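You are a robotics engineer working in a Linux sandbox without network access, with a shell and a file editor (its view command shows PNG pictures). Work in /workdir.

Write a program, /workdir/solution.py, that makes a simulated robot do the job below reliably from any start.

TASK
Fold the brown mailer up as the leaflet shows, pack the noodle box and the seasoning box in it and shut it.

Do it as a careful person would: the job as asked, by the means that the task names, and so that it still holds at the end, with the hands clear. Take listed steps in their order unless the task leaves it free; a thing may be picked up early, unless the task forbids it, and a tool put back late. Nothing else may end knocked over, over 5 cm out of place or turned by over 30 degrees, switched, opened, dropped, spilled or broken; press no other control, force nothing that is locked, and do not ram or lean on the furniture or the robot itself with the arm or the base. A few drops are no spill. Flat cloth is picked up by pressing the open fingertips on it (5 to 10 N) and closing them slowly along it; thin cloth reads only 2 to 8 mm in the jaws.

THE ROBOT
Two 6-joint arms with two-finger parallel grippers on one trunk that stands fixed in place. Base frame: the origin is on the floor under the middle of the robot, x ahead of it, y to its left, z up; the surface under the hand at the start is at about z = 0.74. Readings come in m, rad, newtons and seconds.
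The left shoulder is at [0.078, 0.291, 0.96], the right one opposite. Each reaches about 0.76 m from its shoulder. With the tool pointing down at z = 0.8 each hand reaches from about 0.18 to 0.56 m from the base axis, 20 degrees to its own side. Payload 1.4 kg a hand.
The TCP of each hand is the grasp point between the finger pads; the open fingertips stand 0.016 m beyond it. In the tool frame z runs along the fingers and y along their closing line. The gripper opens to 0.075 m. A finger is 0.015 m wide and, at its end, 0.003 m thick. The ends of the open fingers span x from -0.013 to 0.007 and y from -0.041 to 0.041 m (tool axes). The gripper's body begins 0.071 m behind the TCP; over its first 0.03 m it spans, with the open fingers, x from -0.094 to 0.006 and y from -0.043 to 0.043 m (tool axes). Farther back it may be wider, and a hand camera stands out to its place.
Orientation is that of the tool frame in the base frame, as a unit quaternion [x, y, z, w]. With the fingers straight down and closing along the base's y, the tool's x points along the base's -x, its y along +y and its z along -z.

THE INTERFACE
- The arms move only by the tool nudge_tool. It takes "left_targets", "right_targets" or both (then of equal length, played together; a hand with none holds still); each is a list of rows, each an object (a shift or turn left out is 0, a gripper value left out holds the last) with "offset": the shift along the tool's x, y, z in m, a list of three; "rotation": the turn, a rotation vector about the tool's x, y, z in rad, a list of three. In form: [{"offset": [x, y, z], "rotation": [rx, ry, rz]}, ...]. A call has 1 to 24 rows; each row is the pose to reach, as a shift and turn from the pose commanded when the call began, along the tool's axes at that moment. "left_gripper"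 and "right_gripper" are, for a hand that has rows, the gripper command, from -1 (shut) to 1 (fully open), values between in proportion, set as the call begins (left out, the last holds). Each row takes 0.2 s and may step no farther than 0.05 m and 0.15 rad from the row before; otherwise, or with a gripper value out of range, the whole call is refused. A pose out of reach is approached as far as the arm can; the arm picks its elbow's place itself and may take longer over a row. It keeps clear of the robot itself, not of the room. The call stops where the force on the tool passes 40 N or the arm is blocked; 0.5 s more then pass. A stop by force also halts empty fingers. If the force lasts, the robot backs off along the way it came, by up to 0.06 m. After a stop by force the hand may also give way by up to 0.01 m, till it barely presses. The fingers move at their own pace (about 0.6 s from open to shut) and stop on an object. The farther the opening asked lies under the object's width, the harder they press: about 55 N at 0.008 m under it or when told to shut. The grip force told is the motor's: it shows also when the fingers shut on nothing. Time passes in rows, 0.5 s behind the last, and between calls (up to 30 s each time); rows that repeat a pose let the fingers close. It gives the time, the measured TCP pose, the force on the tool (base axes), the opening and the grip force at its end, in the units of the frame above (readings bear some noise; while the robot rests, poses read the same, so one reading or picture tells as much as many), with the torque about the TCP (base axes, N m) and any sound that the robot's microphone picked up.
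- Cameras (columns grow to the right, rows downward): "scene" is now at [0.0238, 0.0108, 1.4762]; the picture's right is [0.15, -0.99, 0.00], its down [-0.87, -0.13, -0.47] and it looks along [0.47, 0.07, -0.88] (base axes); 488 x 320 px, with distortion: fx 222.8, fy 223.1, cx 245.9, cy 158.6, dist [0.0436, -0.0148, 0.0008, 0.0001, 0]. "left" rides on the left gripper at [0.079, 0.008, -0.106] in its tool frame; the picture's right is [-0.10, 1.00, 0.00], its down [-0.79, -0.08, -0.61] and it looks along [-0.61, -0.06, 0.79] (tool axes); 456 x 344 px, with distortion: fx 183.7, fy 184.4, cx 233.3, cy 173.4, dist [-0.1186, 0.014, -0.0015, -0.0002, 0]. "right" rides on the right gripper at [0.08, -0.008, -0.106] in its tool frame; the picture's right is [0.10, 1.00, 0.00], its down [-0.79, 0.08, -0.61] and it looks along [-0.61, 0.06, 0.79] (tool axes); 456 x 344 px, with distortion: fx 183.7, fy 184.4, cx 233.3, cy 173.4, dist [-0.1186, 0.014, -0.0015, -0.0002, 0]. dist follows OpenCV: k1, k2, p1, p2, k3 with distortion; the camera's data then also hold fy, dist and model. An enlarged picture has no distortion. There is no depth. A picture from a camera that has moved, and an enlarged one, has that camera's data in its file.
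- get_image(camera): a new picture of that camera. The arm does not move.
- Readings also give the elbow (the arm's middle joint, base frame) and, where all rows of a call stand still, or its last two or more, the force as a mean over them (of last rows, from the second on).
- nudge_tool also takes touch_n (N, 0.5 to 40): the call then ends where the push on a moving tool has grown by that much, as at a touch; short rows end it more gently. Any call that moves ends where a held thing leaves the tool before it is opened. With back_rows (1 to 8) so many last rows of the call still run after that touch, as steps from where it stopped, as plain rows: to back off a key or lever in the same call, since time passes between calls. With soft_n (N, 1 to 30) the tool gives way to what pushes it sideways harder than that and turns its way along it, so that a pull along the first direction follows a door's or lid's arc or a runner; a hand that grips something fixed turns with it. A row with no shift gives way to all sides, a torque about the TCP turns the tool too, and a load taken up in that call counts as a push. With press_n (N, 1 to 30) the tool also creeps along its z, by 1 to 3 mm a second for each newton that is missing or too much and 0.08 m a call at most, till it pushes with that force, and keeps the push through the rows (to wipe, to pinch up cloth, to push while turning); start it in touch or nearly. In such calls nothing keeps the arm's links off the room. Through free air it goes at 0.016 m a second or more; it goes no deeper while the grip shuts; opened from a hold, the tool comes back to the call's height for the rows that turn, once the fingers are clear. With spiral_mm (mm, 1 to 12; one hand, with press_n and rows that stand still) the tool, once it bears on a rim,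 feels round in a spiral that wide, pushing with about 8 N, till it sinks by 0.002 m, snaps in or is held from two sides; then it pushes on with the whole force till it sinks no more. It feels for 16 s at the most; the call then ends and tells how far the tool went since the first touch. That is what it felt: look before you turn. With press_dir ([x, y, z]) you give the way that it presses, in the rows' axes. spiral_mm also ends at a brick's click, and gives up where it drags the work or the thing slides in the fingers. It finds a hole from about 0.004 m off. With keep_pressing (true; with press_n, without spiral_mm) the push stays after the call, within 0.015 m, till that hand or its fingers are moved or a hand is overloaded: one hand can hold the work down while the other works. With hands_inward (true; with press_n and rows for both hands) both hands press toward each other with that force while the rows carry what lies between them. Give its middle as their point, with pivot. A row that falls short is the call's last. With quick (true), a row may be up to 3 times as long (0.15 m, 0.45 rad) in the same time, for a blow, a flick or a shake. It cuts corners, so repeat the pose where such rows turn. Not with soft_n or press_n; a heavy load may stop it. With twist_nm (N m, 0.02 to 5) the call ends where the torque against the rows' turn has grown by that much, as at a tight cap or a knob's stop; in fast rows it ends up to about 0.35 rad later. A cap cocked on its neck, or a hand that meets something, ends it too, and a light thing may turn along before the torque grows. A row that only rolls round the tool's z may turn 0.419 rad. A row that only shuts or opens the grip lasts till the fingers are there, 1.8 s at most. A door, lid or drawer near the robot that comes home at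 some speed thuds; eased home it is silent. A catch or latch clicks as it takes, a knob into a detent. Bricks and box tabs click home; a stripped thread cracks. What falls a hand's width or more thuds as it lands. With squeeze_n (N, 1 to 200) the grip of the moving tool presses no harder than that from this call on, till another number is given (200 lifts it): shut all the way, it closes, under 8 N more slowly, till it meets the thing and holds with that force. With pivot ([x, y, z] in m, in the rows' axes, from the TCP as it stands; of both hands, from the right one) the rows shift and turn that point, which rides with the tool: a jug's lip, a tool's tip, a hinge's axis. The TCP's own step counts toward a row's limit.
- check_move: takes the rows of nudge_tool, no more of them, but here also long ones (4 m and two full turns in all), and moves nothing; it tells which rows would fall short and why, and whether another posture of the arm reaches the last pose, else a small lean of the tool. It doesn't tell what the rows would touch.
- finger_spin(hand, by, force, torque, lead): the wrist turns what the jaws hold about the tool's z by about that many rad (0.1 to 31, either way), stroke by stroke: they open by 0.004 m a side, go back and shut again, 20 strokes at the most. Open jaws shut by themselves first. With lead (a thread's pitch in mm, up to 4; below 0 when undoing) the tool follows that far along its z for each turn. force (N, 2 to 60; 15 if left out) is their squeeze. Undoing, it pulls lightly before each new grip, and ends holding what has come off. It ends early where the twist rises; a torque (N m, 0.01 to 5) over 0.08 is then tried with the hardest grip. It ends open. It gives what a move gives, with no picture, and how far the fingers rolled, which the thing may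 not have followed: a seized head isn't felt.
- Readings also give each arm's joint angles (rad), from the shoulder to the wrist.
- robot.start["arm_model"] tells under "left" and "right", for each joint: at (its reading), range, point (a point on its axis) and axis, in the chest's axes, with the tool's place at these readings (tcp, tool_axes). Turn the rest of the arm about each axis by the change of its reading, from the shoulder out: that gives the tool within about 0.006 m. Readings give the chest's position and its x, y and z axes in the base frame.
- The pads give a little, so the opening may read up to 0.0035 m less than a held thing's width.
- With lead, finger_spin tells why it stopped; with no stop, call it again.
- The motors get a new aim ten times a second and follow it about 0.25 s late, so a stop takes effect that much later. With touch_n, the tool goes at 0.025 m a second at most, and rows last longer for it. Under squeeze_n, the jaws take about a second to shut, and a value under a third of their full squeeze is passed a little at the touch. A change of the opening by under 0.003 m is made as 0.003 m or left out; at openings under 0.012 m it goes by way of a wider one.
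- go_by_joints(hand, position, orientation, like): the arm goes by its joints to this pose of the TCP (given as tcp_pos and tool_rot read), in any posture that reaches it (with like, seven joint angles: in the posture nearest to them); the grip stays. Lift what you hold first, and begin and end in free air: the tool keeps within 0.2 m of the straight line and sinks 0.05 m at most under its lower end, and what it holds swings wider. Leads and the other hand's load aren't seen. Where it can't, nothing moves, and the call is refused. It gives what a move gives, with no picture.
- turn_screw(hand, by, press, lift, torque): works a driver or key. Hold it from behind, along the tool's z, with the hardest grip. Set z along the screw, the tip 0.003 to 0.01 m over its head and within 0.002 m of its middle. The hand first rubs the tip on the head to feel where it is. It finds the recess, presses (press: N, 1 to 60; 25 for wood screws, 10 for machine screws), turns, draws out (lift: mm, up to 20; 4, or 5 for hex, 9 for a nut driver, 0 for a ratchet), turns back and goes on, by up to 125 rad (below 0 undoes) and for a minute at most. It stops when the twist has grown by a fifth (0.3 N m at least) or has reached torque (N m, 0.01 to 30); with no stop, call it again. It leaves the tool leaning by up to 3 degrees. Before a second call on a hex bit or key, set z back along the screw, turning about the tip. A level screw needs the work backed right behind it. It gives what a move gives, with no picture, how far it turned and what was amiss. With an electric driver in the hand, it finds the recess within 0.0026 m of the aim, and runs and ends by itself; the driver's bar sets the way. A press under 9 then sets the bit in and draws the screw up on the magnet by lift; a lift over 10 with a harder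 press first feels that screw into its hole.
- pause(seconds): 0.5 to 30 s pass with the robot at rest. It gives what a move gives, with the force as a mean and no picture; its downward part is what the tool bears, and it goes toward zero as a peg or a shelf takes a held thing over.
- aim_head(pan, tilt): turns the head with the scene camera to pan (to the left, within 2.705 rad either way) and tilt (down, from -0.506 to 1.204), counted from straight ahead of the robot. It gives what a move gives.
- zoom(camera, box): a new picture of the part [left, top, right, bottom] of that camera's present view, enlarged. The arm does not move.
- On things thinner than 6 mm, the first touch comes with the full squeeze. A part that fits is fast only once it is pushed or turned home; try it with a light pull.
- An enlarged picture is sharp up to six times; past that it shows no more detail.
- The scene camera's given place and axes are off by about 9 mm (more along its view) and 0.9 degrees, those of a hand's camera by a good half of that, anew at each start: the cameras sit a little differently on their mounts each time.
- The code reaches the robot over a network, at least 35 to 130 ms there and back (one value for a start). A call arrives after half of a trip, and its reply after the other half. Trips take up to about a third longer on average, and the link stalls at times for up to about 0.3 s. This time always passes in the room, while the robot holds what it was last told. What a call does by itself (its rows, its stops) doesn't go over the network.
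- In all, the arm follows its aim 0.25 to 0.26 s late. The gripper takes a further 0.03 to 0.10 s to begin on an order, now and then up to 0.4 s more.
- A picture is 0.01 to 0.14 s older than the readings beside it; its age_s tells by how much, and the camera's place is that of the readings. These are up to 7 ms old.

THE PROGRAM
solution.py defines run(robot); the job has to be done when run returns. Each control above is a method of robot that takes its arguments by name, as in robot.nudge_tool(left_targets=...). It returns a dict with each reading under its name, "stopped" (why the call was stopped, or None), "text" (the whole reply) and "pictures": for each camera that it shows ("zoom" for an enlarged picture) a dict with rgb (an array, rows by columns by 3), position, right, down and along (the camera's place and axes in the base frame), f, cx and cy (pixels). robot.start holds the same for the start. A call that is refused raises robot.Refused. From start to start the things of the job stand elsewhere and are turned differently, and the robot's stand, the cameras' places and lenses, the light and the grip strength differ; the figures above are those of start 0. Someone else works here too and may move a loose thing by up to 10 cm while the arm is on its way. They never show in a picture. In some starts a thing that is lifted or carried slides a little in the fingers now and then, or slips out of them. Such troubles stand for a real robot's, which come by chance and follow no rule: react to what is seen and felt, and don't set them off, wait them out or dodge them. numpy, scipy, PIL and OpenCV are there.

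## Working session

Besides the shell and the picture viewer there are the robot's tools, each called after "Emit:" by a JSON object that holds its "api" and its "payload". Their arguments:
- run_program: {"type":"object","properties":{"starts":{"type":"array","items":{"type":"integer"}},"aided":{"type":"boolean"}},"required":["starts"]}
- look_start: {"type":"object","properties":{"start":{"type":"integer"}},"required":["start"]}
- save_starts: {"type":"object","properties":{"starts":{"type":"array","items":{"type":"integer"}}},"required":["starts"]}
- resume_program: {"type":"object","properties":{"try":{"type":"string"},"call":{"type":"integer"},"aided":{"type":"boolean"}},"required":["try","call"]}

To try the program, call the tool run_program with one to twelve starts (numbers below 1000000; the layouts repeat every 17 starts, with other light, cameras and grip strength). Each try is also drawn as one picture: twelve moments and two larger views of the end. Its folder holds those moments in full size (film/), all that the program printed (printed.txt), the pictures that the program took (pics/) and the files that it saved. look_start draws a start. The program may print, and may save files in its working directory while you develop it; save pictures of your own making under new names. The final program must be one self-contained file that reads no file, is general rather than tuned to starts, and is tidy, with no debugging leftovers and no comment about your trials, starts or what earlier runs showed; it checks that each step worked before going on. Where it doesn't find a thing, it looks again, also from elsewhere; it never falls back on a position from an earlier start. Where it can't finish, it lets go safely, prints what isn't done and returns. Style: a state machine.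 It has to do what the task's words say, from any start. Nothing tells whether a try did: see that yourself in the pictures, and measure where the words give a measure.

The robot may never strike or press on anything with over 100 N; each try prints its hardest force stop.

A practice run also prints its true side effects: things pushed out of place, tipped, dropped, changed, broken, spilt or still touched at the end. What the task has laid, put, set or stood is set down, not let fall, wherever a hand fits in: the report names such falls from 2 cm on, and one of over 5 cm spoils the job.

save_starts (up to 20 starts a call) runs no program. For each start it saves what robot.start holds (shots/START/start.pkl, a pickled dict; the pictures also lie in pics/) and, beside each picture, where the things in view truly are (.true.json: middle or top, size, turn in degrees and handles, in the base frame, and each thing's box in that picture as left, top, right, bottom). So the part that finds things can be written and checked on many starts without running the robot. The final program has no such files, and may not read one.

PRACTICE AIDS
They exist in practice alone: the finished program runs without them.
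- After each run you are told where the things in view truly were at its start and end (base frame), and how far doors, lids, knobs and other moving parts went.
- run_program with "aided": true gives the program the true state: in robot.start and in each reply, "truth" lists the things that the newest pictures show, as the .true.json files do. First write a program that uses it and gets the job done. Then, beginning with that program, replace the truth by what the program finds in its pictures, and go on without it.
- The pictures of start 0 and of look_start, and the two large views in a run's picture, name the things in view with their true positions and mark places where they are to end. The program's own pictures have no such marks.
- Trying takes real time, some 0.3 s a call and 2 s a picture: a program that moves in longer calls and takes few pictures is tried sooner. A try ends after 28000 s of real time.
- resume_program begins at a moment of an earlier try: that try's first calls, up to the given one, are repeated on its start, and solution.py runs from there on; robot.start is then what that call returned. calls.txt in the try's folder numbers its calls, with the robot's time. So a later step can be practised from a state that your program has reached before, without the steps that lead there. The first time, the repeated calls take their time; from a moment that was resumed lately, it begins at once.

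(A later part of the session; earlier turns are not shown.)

```bash
cd /workdir && cat src/d_body.py src/e_vision.py src/h_work.py
```

```text
# ---------------------------------------------------------------- the robot's shape

class Solid:
    """A convex body, with points on its skin."""

    def __init__(self, corners):
        self.corners = np.array(corners, float)
        hull = ConvexHull(self.corners)
        self.planes = np.unique(hull.equations.round(3), axis=0)
        self.centre = (self.corners.min(0) + self.corners.max(0)) / 2
        self.radius = np.linalg.norm(self.corners - self.centre, axis=1).max()
        shares = np.array([(i, j, 3 - i - j) for i in range(4) for j in range(4 - i)]) / 3
        skin = (shares @ self.corners[hull.simplices]).reshape(-1, 3)
        self.skin = np.unique(skin.round(1), axis=0)

    def distance(self, T, points):
        """A lower bound of the distance of points from the body at the pose T."""
        local = (points - T[:3, 3]) @ T[:3, :3]
        far = np.linalg.norm(local - self.centre, axis=1) - self.radius
        near = far < 40
        if near.any():
            far[near] = (local[near] @ self.planes[:, :3].T + self.planes[:, 3]).max(1)
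        return far.min()


def block(xs, ys, zs):
    return [(x, y, z) for x in xs for y in ys for z in zs]


def drum(a, b, radius):
    a, b = vec(*a), vec(*b)
    ring = np.linalg.svd((b - a)[None])[2][1:]
    return [end + radius * vec(cos(t), sin(t)) @ ring for end in (a, b) for t in np.arange(22.5, 360, 45)]


def finger(s):
    end, waist = block((-9, 6), (0, 3 * s), (0,)), block((-33, 6), (0, 6 * s), (-25,))
    return Solid(end + waist), Solid(waist + block((-94, 6), (0, 27 * s), (-83,)))


FINGERS = {s: finger(s) for s in (1, -1)}
HAND_PARTS = [Solid(block((-94, 6), (-48, 48), (-117, -83))),
              Solid(drum((-44, 0, -117), (-44, 0, -205), 32)),
              Solid(block((63, 97), (-22, 22), (-139, -105)) + block((0,), (-8, 8), (-125, -100)))]
WRIST_PARTS = [Solid(block((20, 85), (-32, 32), (-106, -20))), Solid(drum((0, -38, 0), (0, 38, 0), 36))]
FOREARM_PART = Solid(drum((0, 0, 45), (245, 0, 60), 44))
UPPER_PART = Solid(drum((0, 0, 0), (0, 0, 290), 52))


def hand_solids(T, width):
    fingers = [(part, T @ shift(y=s * width / 2)) for s in FINGERS for part in FINGERS[s]]
    return fingers + [(part, T) for part in HAND_PARTS]


def arm_solids(arm, q, width):
    """The arm's parts and their poses: the fingers first, the upper arm last."""
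    upper, fore, wrist, tip = (arm.base_error() @ T for T in arm.links(q + arm.errors[:6]))
    return (hand_solids(tip, width) + [(part, wrist) for part in WRIST_PARTS]
            + [(FOREARM_PART, fore), (UPPER_PART, upper)])


TRUNK = [Solid(block((-200, 155), (-420, 420), (865, 895))), Solid(drum((-20, 0, 890), (-20, 0, 1500), 60))]


def card_points(panel, spacing=9.0):
    low, high = panel.outline.min(0), panel.outline.max(0)
    inside = np.array([(x, y) for x in np.arange(low[0] + 4, high[0], spacing)
                       for y in np.arange(low[1] + 4, high[1], spacing)])
    flat = np.vstack([inside[panel.outside(inside) < 0], panel.outline, panel.points[:, :2]])
    return np.insert(flat, 2, CARD / 2, 1)


CARD_POINTS = {name: card_points(panel) for name, panel in PANELS.items()}


def mailer_points(mailer, but=()):
    frames = mailer.frames()
    return np.vstack([apply(frames[n], CARD_POINTS[n]) for n in NAMES if n not in but])


class Room:
    """What an arm has to keep clear of: the table, the leaflet, the trunk and loose points."""

    def __init__(self, points, far_limit, other_solids=()):
        self.far_limit = far_limit
        self.points = np.vstack([np.zeros((1, 3))] + list(points))
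        self.other = list(other_solids)
        self.other_skin = np.vstack([np.zeros((1, 3))] + [apply(T, solid.skin) for solid, T in self.other])

    def gap(self, solids):
        """The least distance between these solids and the room; the robot's own parts count as nearer."""
        skin = np.vstack([apply(T, solid.skin) for solid, T in solids])
        gaps = [skin[:, 2].min() - TABLE, self.far_limit - skin[:, 0].max()]
        gaps += [solid.distance(T, self.points) for solid, T in solids]
        gaps += [solid.distance(T, self.other_skin) - 5 for solid, T in solids]
        gaps += [solid.distance(T, skin) - 5 for solid, T in self.other]
        free = np.vstack([apply(T, solid.corners) for solid, T in solids if solid is not UPPER_PART])
        return min(gaps + [part.distance(np.eye(4), free) for part in TRUNK])


def plan_way(arm, start, goal, width, room, keep=18.0):
    """Joint angles to pass on a free way from start to goal, or None."""
    def gap(q):
        return room.gap(arm_solids(arm, q, width))

    def reach(a, b):
        return float(abs(b - a) @ (500, 550, 450, 280, 200, 110))

    ends = [(q, gap(q)) for q in (start, goal)]

    def free(a, b):
        t = 0.0
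        while t < 1:
            q = a + (b - a) * t
            spare = gap(q) - min([keep] + [g - 2 + 0.12 * reach(q, end) for end, g in ends])
            if spare < 0:
                return False
            t += max(15, 1.5 * spare) / max(reach(a, b), 1)
        return True

    def lifted(q, by):
        T = arm.true_pose(q)
        for share in (0.0, 0.15, 0.3):
            moved, margin = arm.solve(pose(by + share * (arm.base - T[:3, 3]) * (1, 1, 0)) @ T)
            if margin > 0.03:
                return moved
        return q

    def drawn_back(q, by):
        moved, margin = arm.solve(arm.true_pose(q) @ shift(z=-by))
        return moved if margin > 0.03 else q

    def ways():
        yield []
        for back in (0, 60):
            for height in (50, 110, 190, 270):
                first, last = drawn_back(start, back), drawn_back(goal, back)
                a, b = lifted(first, height * EZ), lifted(last, height * EZ)
                yield from ([first, a], [b, last], [first, a, b, last])
        chance = np.random.default_rng(0)
        for k in range(150):
            a, b = (lifted(q, chance.uniform((-90, -130, 0), (50, 130, 220))) for q in (start, goal))
            middle = np.clip((a + b) / 2 + chance.normal(0, 0.35, 6), JOINT_LOW + 0.05, JOINT_HIGH - 0.05)
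            yield [a, middle, b] if k % 2 and arm.solve(arm.true_pose(middle))[1] > 0.05 else [a, b]

    for way in ways():
        stops = [start] + [q for q in way if q is not start and q is not goal] + [goal]
        if all(free(a, b) for a, b in zip(stops, stops[1:])):
            return stops[1:]
    return plan_way(arm, start, goal, width, room, 5.0) if keep > 5 else None

# ---------------------------------------------------------------- pictures

def reported_pose(data):
    return pose(1000 * np.asarray(data["position"]),
                Rotation.from_matrix(np.column_stack([data[k] for k in ("right", "down", "along")])).as_matrix())


class Picture:
    """A picture, the true pose of its camera and the pixels that the robot itself covers."""

    def __init__(self, data, eye, solids=()):
        self.rgb, self.eye = np.asarray(data["rgb"]), eye
        self.focus = vec(data["f"], data.get("fy", data["f"]))
        self.centre = vec(data["cx"], data["cy"])
        self.lens = np.asarray(data.get("dist", np.zeros(5)), float)
        self.size = vec(*self.rgb.shape[1::-1])
        self.colour = np.log(cv2.GaussianBlur(self.rgb.astype(np.float32), (0, 0), 0.7) + 4)
        self.tint = self.colour[..., 0] - self.colour[..., 2]
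        self.light = self.colour.mean(2)
        grain = cv2.GaussianBlur(abs(self.light - cv2.GaussianBlur(self.light, (0, 0), 1.2)), (0, 0), 1.3)
        self.flutes = grain / (0.018 + 2 * np.median(grain))
        self.covered = np.zeros(self.tint.shape, np.uint8)
        for solid, T in solids:
            local = apply(inverse(eye) @ T, solid.skin)
            local = local[np.linalg.norm(local, axis=1) < 2.3 * local[:, 2]]
            if len(local) > 2 and solid.distance(T, eye[None, :3, 3]) > 10:
                hull = cv2.convexHull(self.project(apply(eye, local))[0].round().astype(np.int32))
                cv2.fillConvexPoly(self.covered, hull, 1)

    def project(self, points):
        """Pixels of points, and which of them lie in the picture."""
        local = apply(inverse(self.eye), np.atleast_2d(points))
        x, y = (local[:, :2] / np.maximum(local[:, 2:], 1e-3)).clip(-2.1, 2.1).T
        k1, k2, p1, p2, k3 = self.lens
        r = x * x + y * y
        g = 1 + r * (k1 + r * (k2 + r * k3))
        bent = np.column_stack([x * g + 2 * p1 * x * y + p2 * (r + 2 * x * x),
                                y * g + 2 * p2 * x * y + p1 * (r + 2 * y * y)])
        pixels = self.centre + self.focus * bent
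        return pixels, (r < 4) & (local[:, 2] > 15) & ((pixels > 3) & (pixels < self.size - 4)).all(1)

    def rays(self, pixels):
        matrix = np.array([[self.focus[0], 0, self.centre[0]], [0, self.focus[1], self.centre[1]], [0, 0, 1]])
        flat = cv2.undistortPointsIter(np.asarray(pixels, float).reshape(-1, 1, 2), matrix, self.lens, None, None,
                                       (cv2.TERM_CRITERIA_COUNT, 20, 0))[:, 0]
        return unit(np.insert(flat, 2, 1, 1)) @ self.eye[:3, :3].T

    def on_level(self, pixels, height):
        rays = self.rays(pixels)
        return self.eye[:3, 3] + rays * ((height - self.eye[2, 3]) / rays[:, 2:])

    @staticmethod
    def values(layer, pixels):
        return map_coordinates(layer, [pixels[..., 1], pixels[..., 0]], order=1, mode="nearest")


class Edges:
    """The mailer's edges that a picture should show: its rim, and cut edges as dark lines before the card."""

    def __init__(self, mailer, picture):
        frames, eye = mailer.frames(), picture.eye[:3, 3]
        owner = np.concatenate([np.full(len(p.points), i) for i, p in enumerate(PANELS.values())])
        points = np.vstack([apply(frames[n], p.points) for n, p in PANELS.items()])
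        outward = np.vstack([p.normals @ frames[n][:3, :3].T for n, p in PANELS.items()])
        faces = np.array([frames[n][:3, 2] for n in NAMES])
        pixels, shown = picture.project(points)
        shown[shown] = picture.values(picture.covered, pixels[shown]) == 0
        owner, points, outward, cut = owner[shown], points[shown], outward[shown], CUT[shown]
        face, view = faces[owner], unit(points - eye)
        across = np.cross(np.cross(face, outward), view)
        steep = np.linalg.norm(across, axis=1) > 0.25
        across = unit(across + 1e-9) * np.where((across * outward).sum(1) < 0, -1, 1)[:, None]
        in_front = cast(frames, eye, points)[1] > 1 - 5 / np.linalg.norm(points - eye, axis=1)
        self.rim = cast(frames, eye, points + 3.5 * across)[0] < 0
        keep = steep & in_front & (self.rim | (cut & ((outward * view).sum(1) < -0.5)))
        points = points + face * (self.rim * np.tanh(4 * (face * across).sum(1)))[:, None]
        self.owner, self.points, self.rim, across = owner[keep], points[keep], self.rim[keep], across[keep]
        self.pixels = picture.project(self.points)[0]
        along = picture.project(self.points + np.cross(across, view[keep]))[0] - self.pixels
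        self.normals = unit(along[:, ::-1] * (1, -1) + 1e-9)
        slopes = np.stack([picture.project(self.points + axis)[0] - self.pixels for axis in np.eye(3)], 1)
        self.slopes = (slopes * self.normals[:, None]).sum(2)
        flip = np.where((self.slopes * across).sum(1) < 0, -1, 1)[:, None]
        self.normals, self.slopes = self.normals * flip, self.slopes * flip
        self.picture, self.frames = picture, frames

    def jacobian(self, hinges):
        """How far each edge moves outward (px) with the mailer's twist and with its hinges (rad)."""
        base = self.frames["base"]
        columns = [self.slopes @ base[:3, :3], np.cross(self.points - base[:3, 3], self.slopes) @ base[:3, :3]]
        for hinge in hinges:
            panel, T = PANELS[hinge], self.frames[hinge]
            moves = np.array([hangs_on(name, hinge) for name in NAMES])[self.owner]
            lever = np.cross(self.points - apply(T, panel.pivot), self.slopes) @ (T[:3, :3] @ panel.axis)
            columns.append((lever * moves)[:, None])
        return np.hstack(columns)

    def search(self, reach):
        """The offset (px) of the picture's best edge within reach of each, and whether there is one."""
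        span = np.ceil(reach.max(initial=1))
        steps = np.arange(-span - 2.5, span + 2.6, 0.5)
        pixels = self.pixels[:, None] + self.normals[:, None] * steps[:, None]
        tint, light = (self.picture.values(layer, pixels) for layer in (self.picture.tint, self.picture.light))
        tint, light = ((v[:, :-8] + v[:, 2:-6] - v[:, 6:-2] - v[:, 8:]) / 2 for v in (tint, light))
        steps = steps[4:-4]
        flutes = self.picture.values(self.picture.flutes, pixels[:, 4:-4])
        strength = np.where(self.rim[:, None], tint * (light < 0.3) / 0.22, flutes * (abs(tint) < 0.3))
        best = (strength * (1 - 0.4 * (steps / reach[:, None]) ** 2).clip(0) * (abs(steps) <= reach[:, None])).argmax(1)
        best = best.clip(1, len(steps) - 2)
        a, b, c = (strength[np.arange(len(best)), best + k] for k in (-1, 0, 1))
        offset = steps[best] + 0.25 * ((c - a) / np.maximum(2 * b - a - c, 1e-6)).clip(-2, 2)
        return offset, (b > 1) & (np.minimum(a, c) > 0.4)


class Fit:
    """The mailer that agrees best with pictures, starting from a guess and its uncertainty.

    `spread` is that of the mailer's twist (mm, degrees), `loose` that of the hinges to be fitted.
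    """

    def __init__(self, guess, pictures, spread, loose=None):
        loose = loose or {}
        hinges = list(loose)
        sigma = np.r_[spread[:3], np.radians(spread[3:]), np.radians([loose[h] for h in hinges])]
        x = np.zeros(len(sigma))
        for share in (2.5, 1.8, 1.2, 0.8, 0.5, 0.3, 0.15, 0.0, 0.0):
            mailer = self.moved(guess, hinges, x)
            rows, offsets, scales, weights, owners, rims, found = [], [], [], [], [], [], []
            for picture in pictures:
                edges = Edges(mailer, picture)
                J = edges.jacobian(hinges)
                grain = np.maximum(1.0, 0.9 * np.linalg.norm(edges.slopes, axis=1))
                reach = np.minimum(2.5 * grain + share * np.linalg.norm(J * sigma, axis=1), 60)
                offset, seen = edges.search(reach)
                for store, value in ((rows, J / grain[:, None]), (offsets, offset / grain), (found, seen),
                                     (scales, reach / grain / 4), (weights, np.where(edges.rim, 1, 0.6)),
                                     (owners, edges.owner), (rims, edges.rim)):
                    store.append(value)
            J, offset, scale, weight, owner, rim, seen = map(
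                np.concatenate, (rows, offsets, scales, weights, owners, rims, found))
            step = np.zeros(len(x))
            for k in range(6):
                miss = (offset - J @ step) / (scale * (2 if k < 2 else 1))
                w = seen * weight / (1 + miss ** 2) / (1 + 4 * scale ** 2)
                self.information = (J.T * w) @ J
                step = np.linalg.solve(self.information + np.diag(sigma ** -2), J.T @ (w * offset) - x / sigma ** 2)
            x = x + step
        self.mailer = self.moved(guess, hinges, x)
        agrees = seen & (abs(offset - J @ step) < 1.3)
        self.count = int((agrees & rim).sum())
        self.share = self.count / max(rim.sum(), 1)
        self.score = np.where(agrees, np.where(rim, 1, 1.5), -0.5).sum()
        self.agreeing = {n: int(agrees[owner == i].sum()) for i, n in enumerate(NAMES)}
        left = np.sqrt(np.diag(np.linalg.inv(self.information + np.diag(sigma ** -2))))
        self.doubt = dict(zip(hinges, np.degrees(left[6:])))

    @staticmethod
    def moved(guess, hinges, x):
        angles = {h: guess.angles[h] + d for h, d in zip(hinges, np.degrees(x[6:]))}
        return guess.changed(angles, guess.frame @ twist(x[:6]))


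# ---------------------------------------------------------------- looking and getting about

VIEW_TURNS = [(-15, 0, 0), (10, 30, 70), (-45, -35, -60), (-40, 35, -75), (8, -30, -80), (-45, -30, 85),
              (-55, 20, 30), (5, -40, 25), (-10, 42, -20)]
LYING = vec(4, 4, 0.2, 0.05, 0.05, 2)


class Worker(Rig):
    """The robot with what it knows of the table, the mailer and the boxes."""

    def __init__(self, robot):
        super().__init__(robot)
        for arm in self.arms:
            arm.mount = inverse(arm.forward(arm.joints)) @ reported_pose(robot.start["pictures"][arm.name])
        self.head_error = np.zeros(6)
        self.head = None
        self.mailer = None
        self.boxes = {}
        self.near_edge, self.right_end, self.left_end, self.far_limit = 100.0, -500.0, 500.0, 640.0
        self.white = None
        self.sightings, self.places = [], []

    def solids(self):
        """What hides the mailer or its outline: the robot, and the floor before the table."""
        floor = Solid(block((60, self.near_edge + 5), (-700, 700), (TABLE - 1, TABLE)))
        return ([s for arm in self.arms for s in arm_solids(arm, arm.joints, arm.width)]
                + [(floor, np.eye(4)), (TRUNK[0], np.eye(4))])

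    def room(self, arm, but=()):
        other = self.other(arm)
        points = [mailer_points(self.mailer, but)] if self.mailer else []
        points += [box.points() for name, box in self.boxes.items() if name not in but]
        return Room(points, self.far_limit, arm_solids(other, other.joints, other.width))

    def travel(self, arm, goal, width=None, rest=0, keep=18.0):
        """Takes a hand through free air to a pose, or to joint angles."""
        if goal.ndim == 2:
            goal, margin = arm.solve(goal)
            if margin < 0:
                raise Trouble("a pose lies out of the %s arm's reach" % arm.name)
        widest = arm.width if width is None else max(width, arm.width)
        way = plan_way(arm, arm.aimed, goal, widest, self.room(arm), keep)
        if way is None:
            raise Trouble("the %s arm finds no free way" % arm.name)
        self.sweep(arm, way, width, rest)

    def park(self, *arms):
        for arm in arms or self.arms:
            goal = vec(-1.2, 0.2, 1.55, 1.25, np.pi / 2, 0)
            if abs(arm.aimed - goal).max() > 0.05:
                self.travel(arm, goal)

    def scene(self, points=None, border=12):
        """A picture from the head, enlarged to these points if there are any."""
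        if points is None or self.head is None:
            data = self.robot.get_image(camera="scene")["pictures"]["scene"]
            self.head = {**data, "rgb": data["rgb"] * 0}
        if points is not None:
            whole = Picture(self.head, reported_pose(self.head) @ twist(self.head_error))
            pixels = whole.project(points)[0]
            low, high = pixels.min(0) - border, pixels.max(0) + border
            half = np.minimum(max(((high - low) / whole.size).max(), 1 / 6), 1) * whole.size / 2
            middle = np.clip((low + high) / 2, half, whole.size - half)
            box = [int(round(v)) for v in np.r_[middle - half, middle + half]]
            data = self.robot.zoom(camera="scene", box=box)["pictures"]["zoom"]
        picture = Picture(data, reported_pose(data) @ twist(self.head_error), self.solids())
        picture.reported = reported_pose(data)
        return picture

    def hand_picture(self, arm):
        data = self.robot.get_image(camera=arm.name)["pictures"][arm.name]
        return Picture(data, arm.camera_pose(arm.joints), self.solids())

    def search_mailer(self, shape):
        """Finds the mailer, folded like `shape`, anywhere on the table."""
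        picture = self.scene()
        fits = [Fit(shape.changed(frame=T), [picture], vec(10, 10, 0.2, 0.05, 0.05, 4))
                for T in TopView(picture).likely_places(shape, picture.eye[:3, 3])]
        best = max(fits, key=lambda fit: fit.score)
        if best.share < 0.45:
            raise Trouble("the mailer is not to be seen")
        self.mailer = best.mailer

    def survey(self):
        self.near_edge = 100.0
        view = TopView(self.scene())
        self.white = view.table_colour
        self.near_edge, self.right_end, self.left_end, self.far_limit = view.table_bounds(self.mailer)

    def look_at_mailer(self, *guesses, arms=(), spread=LYING):
        """Fits the mailer's place and creases anew, also from these guesses of the creases last worked on."""
        for attempt in range(2):
            known = self.mailer
            shapes = [known] + [known.changed(guess) for guess in guesses]
            pictures = [self.scene(np.vstack([shape.corners() for shape in shapes]))]
            pictures += [self.hand_picture(arm) for arm in arms]
            loose = {h: 3.0 for h in HINGES if any(abs(a) > 5 and hangs_on(h, n) for n, a in known.angles.items())}
            loose.update({h: 9.0 for guess in guesses for h in guess})
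            keep_look(self, pictures, guesses, spread)
            fit = max((Fit(shape, pictures, spread, loose) for shape in shapes), key=lambda f: f.score)
            if fit.share < 0.6:
                fit = max(fit, Fit(fit.mailer, pictures, spread * 4, loose), key=lambda f: f.score)
            if fit.share > 0.5 and fit.count > 40:
                T = fit.mailer.frame
                self.mailer = fit.mailer.changed(frame=placed(*T[:2, 3], yaw_of(T)))
                seen_log(self, fit, loose)
                return fit
            seen_log(self, fit, loose)
            if not attempt:
                self.search_mailer(known)
        raise Trouble("the mailer does not look as it should")

    def look_at_box(self, name):
        """Finds a box on the table: where it was last seen, else anywhere."""
        last = self.boxes[name].frame[:3, 3] if name in self.boxes else None
        spots = [(x, y, TABLE) for y in (480, -480, 0) for x in (self.near_edge + 230,)]
        if name == "seasoning box":
            spots = spots[1:] + spots[:1]
        for spot, half in [(last, 110)] * (last is not None) + [(spot, 270) for spot in spots]:
            box = find_box(name, self.scene(spot + half * vec((-1, -1, 0), (-1, 1, 0), (1, -1, 0), (1, 1, 0))), self.white)
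            if box and half > 110:
                box = find_box(name, self.scene(box.points()), self.white) or box
            if box:
                self.boxes[name] = box
                return box
        raise Trouble("the %s is not to be seen" % name)

    def view_pose(self, arm, turns, chance):
        """Joint angles at which the hand is turned about so and its camera shows much of the blank."""
        room, best = self.room(arm), (70, None)
        eye = Picture(self.robot.start["pictures"][arm.name], np.eye(4))
        outline = np.vstack([PANELS[n].outline for n in NAMES])
        outline = apply(self.mailer.frame, np.insert(outline, 2, 0, 1))
        for k in range(60):
            at = apply(self.mailer.frame, (*chance.uniform((-130, -70), (130, 180)), chance.uniform(60, 140)))
            pitch, lean, roll = np.radians(turns) * (1 - k / 150)
            azimuth = np.arctan2(*(at - arm.base)[1::-1])
            R = about_z(azimuth) @ about_y(pitch) @ about_x(arm.side * lean) @ about_z(arm.side * roll) @ FINGERS_DOWN
            q, margin = arm.solve(pose(at, R))
            if margin > 0.1:
                eye.eye = arm.camera_pose(q)
                pixels, shown = eye.project(outline)
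                count = 100 * (shown & (pixels[:, 1] < 150 + 0.5 * abs(pixels[:, 0] - eye.centre[0]))).mean()
                count = 70 + count - 0.3 * k
                if count > best[0] and room.gap(arm_solids(arm, q, FULL_WIDTH)) > 35:
                    best = count, q
        return best[1]

    def learn_errors(self, views):
        """Looks at the flat blank with all cameras and fits the robot's hidden errors to it."""
        session, chance = len(self.places), np.random.default_rng(len(self.places))
        picture = self.scene(self.mailer.corners())
        fit = Fit(self.mailer, [picture], vec(8, 8, 8, 1, 1, 2))
        self.sightings.append(Sighting(None, picture.reported, picture, fit, session))
        self.places.append(self.mailer.frame)
        for arm in self.arms:
            known = sum(s.arm is arm for s in self.sightings) >= 3
            goals = [q for q in (self.view_pose(arm, t, chance) for t in VIEW_TURNS[:views]) if q is not None]
            pictures = []
            while goals:
                goal = goals.pop(int(np.argmin([abs(q - arm.aimed).max() for q in goals])))
                self.travel(arm, goal, FULL_WIDTH, rest=2, keep=30)
                picture = self.hand_picture(arm)
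                fit = Fit(self.mailer, [picture], vec(5, 5, 5, 1, 1, 1) * (1 if known else 4))
                pictures.append(picture)
                if fit.count > 60 and fit.share > 0.55:
                    self.sightings.append(Sighting(arm, arm.joints, picture, fit, session))
            if len(pictures) >= 3:
                arm.ends = finger_ends(arm, pictures)
            self.park(arm)
        self.head_error, self.places, misses = calibrate(self.arms, self.head_error, self.sightings, self.places)
        self.mailer = Mailer(self.places[-1])
        return misses
```

```bash
cd /workdir && cat src/i_place.py src/g_survey.py; cat dev/hooks.py dev/common.py dev/plan.py dev/x2.py
```

```text
# ---------------------------------------------------------------- moving things about

BLANK_MIDDLE = vec(0, 60, 0)


def line(A, B, step=15.0, swing=5.0, about=(0, 0, 0)):
    """Poses from A to B, on which the point `about` goes straight."""
    P = pose(about)
    n = max(1, int(np.ceil((vec(*apart(A @ P, B @ P)) / (step, swing)).max())))
    return [between(A @ P, B @ P, k / n) @ inverse(P) for k in range(n + 1)]


class Mover(Worker):

    def work_place(self):
        """Where the blank's walls are raised: before the robot, with the lid to the nearer side."""
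        return placed(min(400, self.far_limit - 225), 0, 0 if self.mailer.frame[0, 0] > 0 else 180)

    def blank_way(self, overshoot=1.0):
        """The blank's frames on its way to the work place: first along, then round."""
        now, middle = self.mailer.frame, pose(BLANK_MIDDLE)
        goal = between(now @ middle, self.work_place() @ middle, overshoot) @ inverse(middle)
        arrived = pose(apply(goal, BLANK_MIDDLE) - apply(now, BLANK_MIDDLE)) @ now
        if apart(now, goal)[1] < 15:
            return line(now, goal, about=BLANK_MIDDLE)
        return line(now, arrived)[:-1] + line(arrived, goal, about=BLANK_MIDDLE)

    def drag(self, ways, depth=6.0):
        """Presses shut fingertips on what lies under their first poses and draws it through the others."""
        for arm, way in ways.items():
            self.travel(arm, shift(z=30) @ way[0], 0)
        self.move({arm: [shift(z=z) @ way[0] for z in (14, 6, 1, -3, -depth)] for arm, way in ways.items()})
        leads = {arm: pose(9 * unit(way[-1][:3, 3] - way[-2][:3, 3] + 1e-6) - depth * EZ) for arm, way in ways.items()}
        self.move({arm: [shift(z=-depth) @ T for T in way[1:]] + [leads[arm] @ way[-1]] for arm, way in ways.items()},
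                  step=18, rest=2)
        self.move({arm: [shift(z=5) @ arm.pose, shift(z=45) @ arm.pose] for arm in ways})

    def track(self, arm, spot, way, both):
        """The poses of a fingertip that stays on this spot of the blank, as far along its way as it can."""
        poses = []
        for frame in way:
            at = apply(frame, (*spot, CARD))
            T = hand(at, -EZ, arm.base - at)
            if at[0] < max(self.near_edge + 35, 265) or (both and arm.side * at[1] < 70) or arm.margin([T, shift(z=45) @ T]) < 0.08:
                break
            poses.append(T)
        return poses

    def stroke(self, way):
        """Tracks for one hand that draws the blank along, or for two that also turn it."""
        spots = [p for p in np.array(block(range(-210, 211, 15), range(-105, 280, 15), (0,)))[:, :2]
                 if all(min(panel.outside(p + d) for panel in PANELS.values()) < 0
                        for d in 17 * vec((1, 1), (1, -1), (-1, 1), (-1, -1)))]
        off = [np.linalg.norm(spot - BLANK_MIDDLE[:2]) for spot in spots]
        along = apply(way[-1], BLANK_MIDDLE) - apply(way[0], BLANK_MIDDLE)
        if np.linalg.norm(along) > 90:
            way = line(way[0], pose(along) @ way[0])
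            tracks = [(self.track(arm, spot, way, False), r, arm) for arm in self.arms
                      for spot, r in zip(spots, off) if r < 130]
            poses, _, arm = max(tracks, key=lambda t: len(t[0]) - t[1] / 15)
            ways = {arm: poses}
        else:
            ways = {arm: max(((self.track(arm, spot, way, True), r) for spot, r in zip(spots, off) if r > 100),
                             key=lambda t: len(t[0]) + min(t[1], 170) / 100)[0] for arm in self.arms}
        count = min(len(poses) for poses in ways.values())
        if count < 2:
            raise Trouble("no hand can slide the blank")
        return {arm: poses[:count] for arm, poses in ways.items()}, way[count - 1]

    def slide_blank(self):
        for _ in range(9):
            far, turned = apart(self.mailer.frame, self.work_place())
            if far < 15 and turned < 4:
                return
            ways, reached = self.stroke(self.blank_way(1.25))
            self.drag(ways)
            self.mailer = Mailer(between(self.mailer.frame, reached, 0.75))
            self.park()
            self.look_at_mailer(spread=LYING * 3)
            log("stroke", [a.name for a in ways], reached[:2, 3], yaw_of(reached), self.mailer.frame[:2, 3], yaw_of(self.mailer.frame))
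        raise Trouble("the blank does not come to the work place")

    def grasps(self, frame):
        """Ways to take a box by its long sides, in its own frame; the upright ones first."""
        return [turn(EY, lean, (0, 0, 5)) @ turn(EX, tilt, (0, 0, 5)) @ hand(vec(0, 0, 5), -EZ, s * EX)
                for lean in (0, 15, -15, 30, -30, 45, -45) for tilt in (0,) for s in (1, -1)]

    def can_reach(self, arm, poses, width, room, gap=3.0):
        solved = [arm.solve(T) for T in poses]
        return (min(m for _, m in solved) > 0.05
                and all(room.gap(arm_solids(arm, q, width)) > gap for q, _ in solved))

    def draw_nearer(self, arm, box):
        """Draws a box that lies too far off toward the arm, with a fingertip on its top."""
        top = apply(box.frame, box.size[2] * EZ)
        inward = unit((arm.base - top) * (1, 1, 0))
        for lean in range(20, 70, 5):
            T = hand(top + 5 * sin(lean) * EZ, -cos(lean) * EZ - sin(lean) * inward, inward)
            if arm.margin([T, shift(z=30) @ T]) > 0.08:
                return self.drag({arm: line(T, pose(110 * inward) @ T)}, depth=8)
        raise Trouble("the %s lies out of reach" % box.name)

    def take_box(self, arm, name, grasp):
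        """Grips the box where it now lies; tells whether it is in the fingers."""
        box = self.boxes[name]
        T = box.frame @ grasp
        self.travel(arm, shift(z=45) @ T, FULL_WIDTH, rest=1)
        seen = find_box(name, self.hand_picture(arm), self.white, near=box.frame[:3, 3])
        turned = seen and wrap(2 * (yaw_of(seen.frame) - yaw_of(box.frame))) / 2
        log("box by hand", seen and seen.frame[:2, 3] - box.frame[:2, 3], turned)
        if seen is None or np.linalg.norm(seen.frame[:2, 3] - box.frame[:2, 3]) > 25 or abs(turned) > 10:
            return False
        box.frame = placed(*seen.frame[:2, 3], yaw_of(box.frame) + turned)
        T = box.frame @ grasp
        self.move({arm: [shift(z=35) @ T]})
        self.move({arm: [T]}, step=12, rest=1)
        self.grip({arm: 0}, squeeze_n=25)
        if abs(arm.width - box.size[1]) > 6:
            self.grip({arm: FULL_WIDTH})
            self.move({arm: [shift(z=45) @ T]})
            return False
        return True

    def clear_box(self, name, taken):
        """Sets a box aside unless it lies clear of the points in `taken` and in reach."""
        for _ in range(5):
            box = self.look_at_box(name)
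            arm = self.left if box.frame[1, 3] > 0 else self.right
            room = self.room(arm, but=[name])

            def spare(frame):
                return np.linalg.norm(Box(name, frame).points((5, 3, 1))[:, None, :2] - taken[:, :2], axis=2).min()

            grasps = [g for g in self.grasps(box.frame) if self.can_reach(
                arm, [box.frame @ g, shift(z=45) @ box.frame @ g], FULL_WIDTH, room, gap=-3)]
            if grasps and spare(box.frame) > 40:
                return
            if not grasps:
                self.draw_nearer(arm, box)
                self.park(arm)
                continue
            homes = [placed(x, arm.side * y, yaw) for y in range(450, 640, 20)
                     for x in self.near_edge + vec(85, 130, 180, 230) for yaw in range(0, 360, 30)
                     if self.right_end + 55 < arm.side * y < self.left_end - 55 and x > 300]
            homes.sort(key=lambda H: sum(apart(H, box.frame)) + 100 * abs(H[1, 0]))
            plans = ((g, H) for H in homes if spare(H) > 55 for g in grasps[:2]
                     if Box(name, H).points()[:, 1].min() > self.right_end + 15
                     and self.can_reach(arm, [shift(z=12) @ T @ g for T in line(box.frame, H, 50, 20)], 60, room))
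            grasp, home = next(plans, (None, None))
            if grasp is None:
                raise Trouble("there is no room to set the %s aside" % name)
            if self.take_box(arm, name, grasp):
                self.move({arm: [shift(z=12) @ box.frame @ grasp, shift(z=12) @ home @ grasp]}, step=20)
                self.move({arm: [shift(z=-1) @ home @ grasp]}, step=6, rest=1)
                self.grip({arm: FULL_WIDTH})
                self.move({arm: [shift(z=45) @ home @ grasp]})
                self.boxes[name] = Box(name, home)
            self.park(arm)
        raise Trouble("the %s does not get out of the way" % name)

    def make_room(self):
        taken = [mailer_points(Mailer(frame))[::12] for frame in self.blank_way()[::2]]
        taken = np.vstack(taken + [block(np.linspace(200, 640, 16), np.linspace(-370, 370, 25), (TABLE,))])
        for name in BOX_SIZES:
            self.clear_box(name, taken)


# ---------------------------------------------------------------- finding things

class TopView:
    """A picture laid flat on the table's level: rows along x, columns along y."""

    PITCH = 5.0
    CORNER = vec(0, -900)

    def __init__(self, picture):
        rows, columns = np.mgrid[0:210, 0:360]
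        self.x, self.y = self.CORNER[0] + self.PITCH * rows, self.CORNER[1] + self.PITCH * columns
        pixels, shown = picture.project(np.column_stack([self.x.ravel(), self.y.ravel(), np.full(rows.size, TABLE)]))
        pixels = pixels.reshape(*rows.shape, 2)
        self.shown = shown.reshape(rows.shape) & (picture.values(picture.covered, pixels) == 0)
        colour = np.dstack([picture.values(picture.colour[..., k], pixels) for k in range(3)])
        middle = colour[self.shown & (abs(self.x - 500) < 140) & (abs(self.y) < 480)]
        tints = middle[:, 0] - middle[:, 2]
        self.table_colour = np.median(middle[abs(tints - np.percentile(tints, 30)) < 0.08], axis=0)
        self.colour = colour - self.table_colour
        self.tint = self.colour[..., 0] - self.colour[..., 2]

    def likely_places(self, mailer, eye, count=4):
        """Frames at which the outline of this mailer best matches the brown in the view."""
        brown = (((self.tint - 0.3) / 0.25).clip(-1, 1) * self.shown).astype(np.float32)
        half, found = 64, []
        padded = cv2.copyMakeBorder(brown, *[half] * 4, cv2.BORDER_CONSTANT, value=0)
        for yaw in range(0, 360, 5):
            shape = np.zeros((2 * half + 1,) * 2, np.uint8)
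            centre = vec(400, 0, TABLE)
            for name, T in mailer.changed(frame=placed(400, 0, yaw)).frames().items():
                corners = apply(T, np.insert(PANELS[name].outline, 2, 0, 1))
                cast_down = eye + (corners - eye) * ((TABLE - eye[2]) / (corners[:, 2:] - eye[2]))
                cv2.fillPoly(shape, [((cast_down - centre)[:, 1::-1] / self.PITCH + half).round().astype(np.int32)], 1)
            ring = cv2.dilate(shape, np.ones((11, 11), np.uint8)) - shape
            score = cv2.matchTemplate(padded, (shape / shape.sum() - ring / ring.sum()).astype(np.float32), cv2.TM_CCORR)
            score[(abs(self.x - 450) > 280) | (abs(self.y) > 450)] = -9
            best = np.unravel_index(score.argmax(), score.shape)
            found.append((score[best], self.x[best], self.y[best], yaw))
        places = []
        for _, x, y, yaw in sorted(found, reverse=True):
            if all(abs(wrap(yaw - other[2])) > 12 for other in places):
                places.append((x, y, yaw))
        return [placed(*p) for p in places[:count]]

    def table_bounds(self, mailer):
        """The table's near edge, its right and left ends, and the line at which the leaflet begins."""
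        flat = apply(inverse(mailer.frame), np.dstack([self.x, self.y, np.full(self.x.shape, TABLE)]))
        blank = np.min([panel.outside(flat) for panel in PANELS.values()], axis=0) < 25
        known = self.shown & ~blank
        bare = self.colour.mean(2) - 2 * abs(self.tint)

        def brink(places, where, axis):
            """The first of these rows or columns at which the table falls away."""
            profile = np.ma.median(np.ma.masked_array(bare, ~where), axis=axis)[places]
            drops = np.flatnonzero((profile[:-4] - profile[4:]).filled(0) > 0.22)
            return places[drops[0] + 2] if len(drops) else places[-1]

        middle = known & (abs(self.y) < 450)
        near = self.x[brink(np.arange(78, 32, -1), middle, 1), 0]
        band = known & (self.x > near + 30) & (self.x < near + 400)
        right, left = (self.y[0, brink(180 + s * np.arange(90, 150), band, 0)] for s in (-1, 1))
        printed = (self.tint > 0.3) & middle & (self.x > near + 380)
        printed = cv2.erode(printed.astype(np.uint8), np.ones((5, 5), np.uint8)) > 0
        return near, right, left, min(self.x[printed].min(initial=1100) - 55, near + 530)


BOX_SIZES = {"noodle box": vec(130, 54, 22), "seasoning box": vec(80, 48, 18)}


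class Box:
    """One of the two boxes; its frame lies under its middle, with x along its length."""

    def __init__(self, name, frame):
        self.name, self.frame = name, frame

    @property
    def size(self):
        return BOX_SIZES[self.name]

    def points(self, counts=(9, 5, 2)):
        spans = [np.linspace(*ends, n) for ends, n in zip(((-0.5, 0.5), (-0.5, 0.5), (0, 1)), counts)]
        return apply(self.frame, np.array(block(*spans)) * self.size)


def find_box(name, picture, white, level=TABLE, near=None):
    """The box as it lies on this level, known by its colour, or None. `white` is the table's colour."""
    red, green, blue = np.moveaxis(picture.colour - white, 2, 0)
    if name == "noodle box":
        mask = (blue - red > 0.45) & (blue - green > 0.15)
    else:
        mask = (green - red > 0.25) & (green - blue > 0.1)
    size = BOX_SIZES[name]
    contours = cv2.findContours(cv2.morphologyEx(mask.astype(np.uint8), cv2.MORPH_CLOSE, np.ones((3, 3), np.uint8)),
                                cv2.RETR_EXTERNAL, cv2.CHAIN_APPROX_NONE)[0]
    pixels = [c[:, 0].astype(float) for c in contours if len(c) >= 8]
    spots = [picture.on_level(p, level + size[2] / 2)[:, :2] for p in pixels]
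    directions = np.array([(cos(a), sin(a)) for a in range(0, 360, 10)])
    best = 4.5, None
    for spot in spots:
        middle = (spot.min(0) + spot.max(0)) / 2
        if not (100 < middle[0] < 850 and abs(middle[1]) < 800) or (near is not None and np.linalg.norm(middle - near[:2]) > 160):
            continue
        parts = [i for i, other in enumerate(spots) if np.linalg.norm(other - middle, axis=1).max() < 0.75 * size[0]]
        if not parts:
            continue
        (x, y), sides, yaw = cv2.minAreaRect(np.vstack([spots[i] for i in parts]).astype(np.float32))
        extent = (np.vstack([pixels[i] for i in parts]) @ directions.T).max(0) + 1.1
        scale = np.linalg.norm(picture.eye[:3, 3] - (x, y, level)) / picture.focus[0]

        def misses(v):
            corners = Box(name, shift(z=level - TABLE) @ placed(*v)).points((2, 2, 2))
            return scale * ((picture.project(corners)[0] @ directions.T).max(0) - extent)

        fit = least_squares(misses, (x, y, yaw + 90 * (sides[0] < sides[1])), loss="soft_l1", f_scale=2)
        miss = np.median(abs(fit.fun)) / max(1.0, 0.5 * scale)
        if miss < best[0]:
            best = miss, Box(name, shift(z=level - TABLE) @ placed(*fit.x))
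    return best[1]


# ======== development hooks (not part of the final program)
import pickle, time, sys, base64, zlib, traceback
np.set_printoptions(precision=1, suppress=True, linewidth=220)
_LOG = open('log.txt', 'a')
def log(*a): print(*a, file=_LOG, flush=True)
SHORT = {'front wall': 'F', 'back wall': 'B', 'lid': 'Lid', 'tuck flap': 'T'}
LONG = {'front wall': 'front', 'back wall': 'back', 'lid': 'lid', 'tuck flap': 'flap'}
for _s, _g in (('left', -1), ('right', 1)):
    for _n, _k, _l in (('front ear', 'fe', 'front ear'), ('back ear', 'be', 'back ear'), ('outer wall', 'o', 'outer'), ('wall top', 't', 'top'), ('inner wall', 'i', 'inner'), ('lid wing', 'w', 'wing')):
        SHORT[_s + ' ' + _n] = _s[0].upper() + _k; LONG[_s + ' ' + _n] = (_l, _g)
class Spy:
    def __init__(s, robot, n=0):
        s._r = robot; s.start = robot.start; s.Refused = robot.Refused; s.n = n; s.T = {}; s.t = 0; s.angles = {}; s.note(robot.start)
    def note(s, r):
        t = r.get('truth') or []
        if 'left_moment' in r: s.last = r
        s.now = {x['name']: x for x in (t['things'] if isinstance(t, dict) else t)}; s.T.update(s.now); s.t = r.get('time_s', s.t)
        s.angles.update({LONG[n[13:]]: x['now'] for n, x in s.now.items() if 'now' in x and n[13:] in LONG})
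    def __getattr__(s, name):
        def f(**k):
            r = getattr(s._r, name)(**k); s.n += 1; s.note(r)
            x = ' | '.join(l for l in r['text'].split('\n') if l and not l.startswith(('time_s', 'left_', 'right_', 'chest', 'head pan')) and 'joints allow' not in l and 'stops so far' not in l)
            if x and name in ('nudge_tool', 'pause'): log('   !! #%d' % s.n, x[:260])
            return r
        return f
    def tstr(s):
        m = s.now.get('brown mailer')
        o = '' if not m else 'M%s y%s t%s ' % ([int(round(v * 1000)) for v in m['centre']], m['yaw'], m.get('tilt'))
        return o + ' '.join('%s=%.0f' % (SHORT[n[13:]], t['now']) for n, t in sorted(s.now.items()) if 'now' in t and n[13:] in SHORT and abs(t['now']) > 0.9)
def say(w, *arms, tag=''):
    for a in arms: pickle.dump((a.name, tag, a.aimed, a.joints, a.force, np.array(w.robot.last[a.name + '_moment'])), open('rec.pkl', 'ab'))
    Mi = inverse(w.mailer.frame)
    log('#%d %.0fs' % (w.robot.n, w.robot.t), tag, *['%s %s P%s w%.0f' % (a.name[0], apply(Mi, a.pose[:3, 3]), (Mi[:3, :3] @ a.push).round(), a.width) for a in arms], w.robot.tstr())
def seen_log(w, f, loose):
    R = {v: SHORT[k] for k, v in LONG.items()}; m = w.robot.now.get('brown mailer'); T = f.mailer.frame
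    off = '' if not m else 'off%s %.1f' % ((T[:2, 3] - 1000 * np.array(m['centre'][:2])).round(), wrap(yaw_of(T) - m['yaw']))
    log('   look#%d %.2f n%d' % (w.robot.n, f.share, f.count), off, ' '.join('%s=%.0f/%.0f' % (R[h], f.mailer.angles[h], w.robot.angles.get(h, 0)) for h in HINGES if abs(f.mailer.angles[h] - w.robot.angles.get(h, 0)) > 2.5 or loose.get(h, 0) > 5))
def keep_look(w, pictures, guesses, spread):
    P = [dict(rgb=p.rgb, eye=p.eye, f=p.focus[0], fy=p.focus[1], cx=p.centre[0], cy=p.centre[1], dist=p.lens, covered=p.covered) for p in pictures]
    pickle.dump((w.robot.n, P, w.mailer.frame, w.mailer.angles, guesses, spread, dict(w.robot.angles), w.robot.now.get('brown mailer')), open('looks.pkl', 'ab'))
_CL = {}
def _enc(o, memo):
    if type(o).__name__ in _CL and not isinstance(o, type):
        if id(o) not in memo:
            memo[id(o)] = d = {'__c': type(o).__name__}; d['v'] = {k: _enc(v, memo) for k, v in vars(o).items() if k not in ('robot', 'shots')}
        return memo[id(o)]
    if isinstance(o, dict): return {k: _enc(v, memo) for k, v in o.items()}
    if isinstance(o, (list, tuple)): return type(o)(_enc(v, memo) for v in o)
    return o
def _dec(o, memo):
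    if isinstance(o, dict) and '__c' in o:
        if id(o) not in memo:
            memo[id(o)] = x = object.__new__(_CL[o['__c']]); x.__dict__.update({k: _dec(v, memo) for k, v in o['v'].items()})
        return memo[id(o)]
    if isinstance(o, dict): return {k: _dec(v, memo) for k, v in o.items()}
    if isinstance(o, (list, tuple)): return type(o)(_dec(v, memo) for v in o)
    return o
def _classes(): _CL.update({k: v for k, v in globals().items() if isinstance(v, type) and k in ('Worker', 'Mover', 'Job', 'Folder', 'Packer', 'Arm', 'Mailer', 'Sighting', 'Box')})
def checkpoint(w, name):
    w.heard = ''; _classes(); pickle.dump((w.robot.n, w.robot.angles, _enc(w, {})), open('ck_%s.pkl' % name, 'wb')); log('== checkpoint', name, 'call', w.robot.n, 't %.0f' % w.robot.t, w.robot.tstr())
def restore(robot, blob, cls):
    _classes(); n, ang, e = pickle.loads(zlib.decompress(base64.b64decode(blob))); e['__c'] = cls.__name__; w = _dec(e, {}); w.robot = Spy(robot, n); w.robot.angles = {**ang, **w.robot.angles}; w.heard = ''; return w
RESUME = None
def steps(robot, *names, fix=None):
  w=restore(robot,RESUME,Packer)
  if fix: w.mailer=w.mailer.changed(fix)
  try:
    for n in names:
      name,*a=n.split(); log('--',n); getattr(w,name)(*map(int,a)); checkpoint(w,n.replace(' ','_'))
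  except Exception: log(traceback.format_exc()[-700:])
exec(open('/workdir/dev/load.py').read())
from scipy.optimize import minimize
ARMS={1:Arm('right'),-1:Arm('left')}
def att(az,lean,cam,s=1):
    "pointing azimuth, lean, camera azimuth in the mailer frame, mirrored for s=-1"
    return hand((0,0,0),vec(s*cos(az)*sin(lean),sin(az)*sin(lean),-cos(lean)),vec(s*cos(cam),sin(cam),0))
def mailer(frame,**k):
    a={}
    for n,v in k.items():
        n=n.replace('_',' ')
        if n in PANELS: a[n]=v
        else:
            for s,x in zip((1,-1),v if isinstance(v,tuple) else (v,v)): a[n,s]=x
    return Mailer(frame).changed(a)
def gaps(arm,T,width,m,touch=(),others=(),far=605):
    "margin(deg), gap of cards, gap of touched cards beyond the fingertip, table/trunk, other arm"
    q,mg=arm.solve(T); S=arm_solids(arm,q,width)
    P=mailer_points(m,but=touch); g1=min(s.distance(F,P) for s,F in S)
    g2=99
    if touch:
        P=mailer_points(m,but=[n for n in NAMES if n not in touch]); loc=apply(inverse(T),P); P=P[loc[:,2]<-12]
        if len(P): g2=min(s.distance(F,P) for s,F in S)
    body=[x for i,x in enumerate(S) if i not in (0,2)]
    g3=Room([],far).gap(body)
    g4=99
    for O in others:
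        sk=np.vstack([apply(F,s.skin) for s,F in O]); g4=min(g4,min(s.distance(F,sk) for s,F in S))
        sk=np.vstack([apply(F,s.skin) for s,F in S]); g4=min(g4,min(s.distance(F,sk) for s,F in O))
    return vec(np.degrees(mg),g1,g2,g3,g4)
def sol(arm,T,width=0): return arm_solids(arm,arm.solve(T)[0],width)
def draw(items,m,out='/tmp/a.png'):
    "items: list of solids lists; three orthographic views"
    ims=[]
    for (a,b,sa,sb,ca,cb) in ((1,0,-1,-1,0,380),(1,2,-1,-1,0,900),(0,2,1,-1,380,900)):
        im=np.full((460,460,3),255,np.uint8); f=lambda P:(np.c_[sa*(P[:,a]-ca),sb*(P[:,b]-cb)]*0.85+230).round().astype(np.int32)
        fr=m.frames()
        for n,p in PANELS.items(): cv2.polylines(im,[f(apply(fr[n],np.insert(p.outline,2,1.5,1)))],True,(20,80,160),1,cv2.LINE_AA)
        for S,c in zip(items,[(200,0,0),(0,140,0),(0,0,0),(160,0,160)]*3):
            for s,F in S: cv2.polylines(im,[cv2.convexHull(f(apply(F,s.corners)))],True,c,1,cv2.LINE_AA)
        ims.append(im)
    return np.hstack(ims)
def densify(s,step=7.0):
    h=ConvexHull(s.corners); P=[s.skin]
    for t in h.simplices:
        for i,j in ((0,1),(1,2),(0,2)):
            a,b=s.corners[t[i]],s.corners[t[j]]; P.append(np.linspace(a,b,int(np.linalg.norm(a-b)/step)+2))
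    s.skin=np.unique(np.vstack(P).round(0),axis=0)
for _s in [*FINGERS[1],*FINGERS[-1],*HAND_PARTS,*WRIST_PARTS]: densify(_s)
def rep(w,tag): log('#%d %.0fs'%(w.robot.n,w.robot.t),tag,w.mailer.frame[:2,3],'%.1f'%yaw_of(w.mailer.frame),{n[0]:(b.frame[:2,3].round().tolist(),round(yaw_of(b.frame))) for n,b in w.boxes.items()},w.robot.tstr())
def run(robot):
  w=Mover(Spy(robot)); t0=time.time()
  try:
    w.move({a:[shift(z=max(0,930-a.pose[2,3])+1)@a.pose] for a in w.arms})
    w.park(); w.robot.aim_head(pan=0,tilt=1.1)
    w.search_mailer(Mailer(np.eye(4))); w.survey()
    for n in BOX_SIZES: w.look_at_box(n)
    ms=w.learn_errors(5); w.survey(); rep(w,'cal'); log(w.near_edge,w.right_end,w.left_end,w.far_limit,len(w.sightings))
    checkpoint(w,'cal')
    w.make_room(); rep(w,'room'); checkpoint(w,'room')
    w.slide_blank(); rep(w,'slid')
    ms=w.learn_errors(9); rep(w,'cal2'); log(len(w.sightings),ms[:8],np.linalg.norm(ms[8:].reshape(-1,6),axis=1))
    for n in BOX_SIZES: w.look_at_box(n)
    checkpoint(w,'flat')
  except Exception: log(traceback.format_exc())
  log(time.time()-t0,time.process_time())
```

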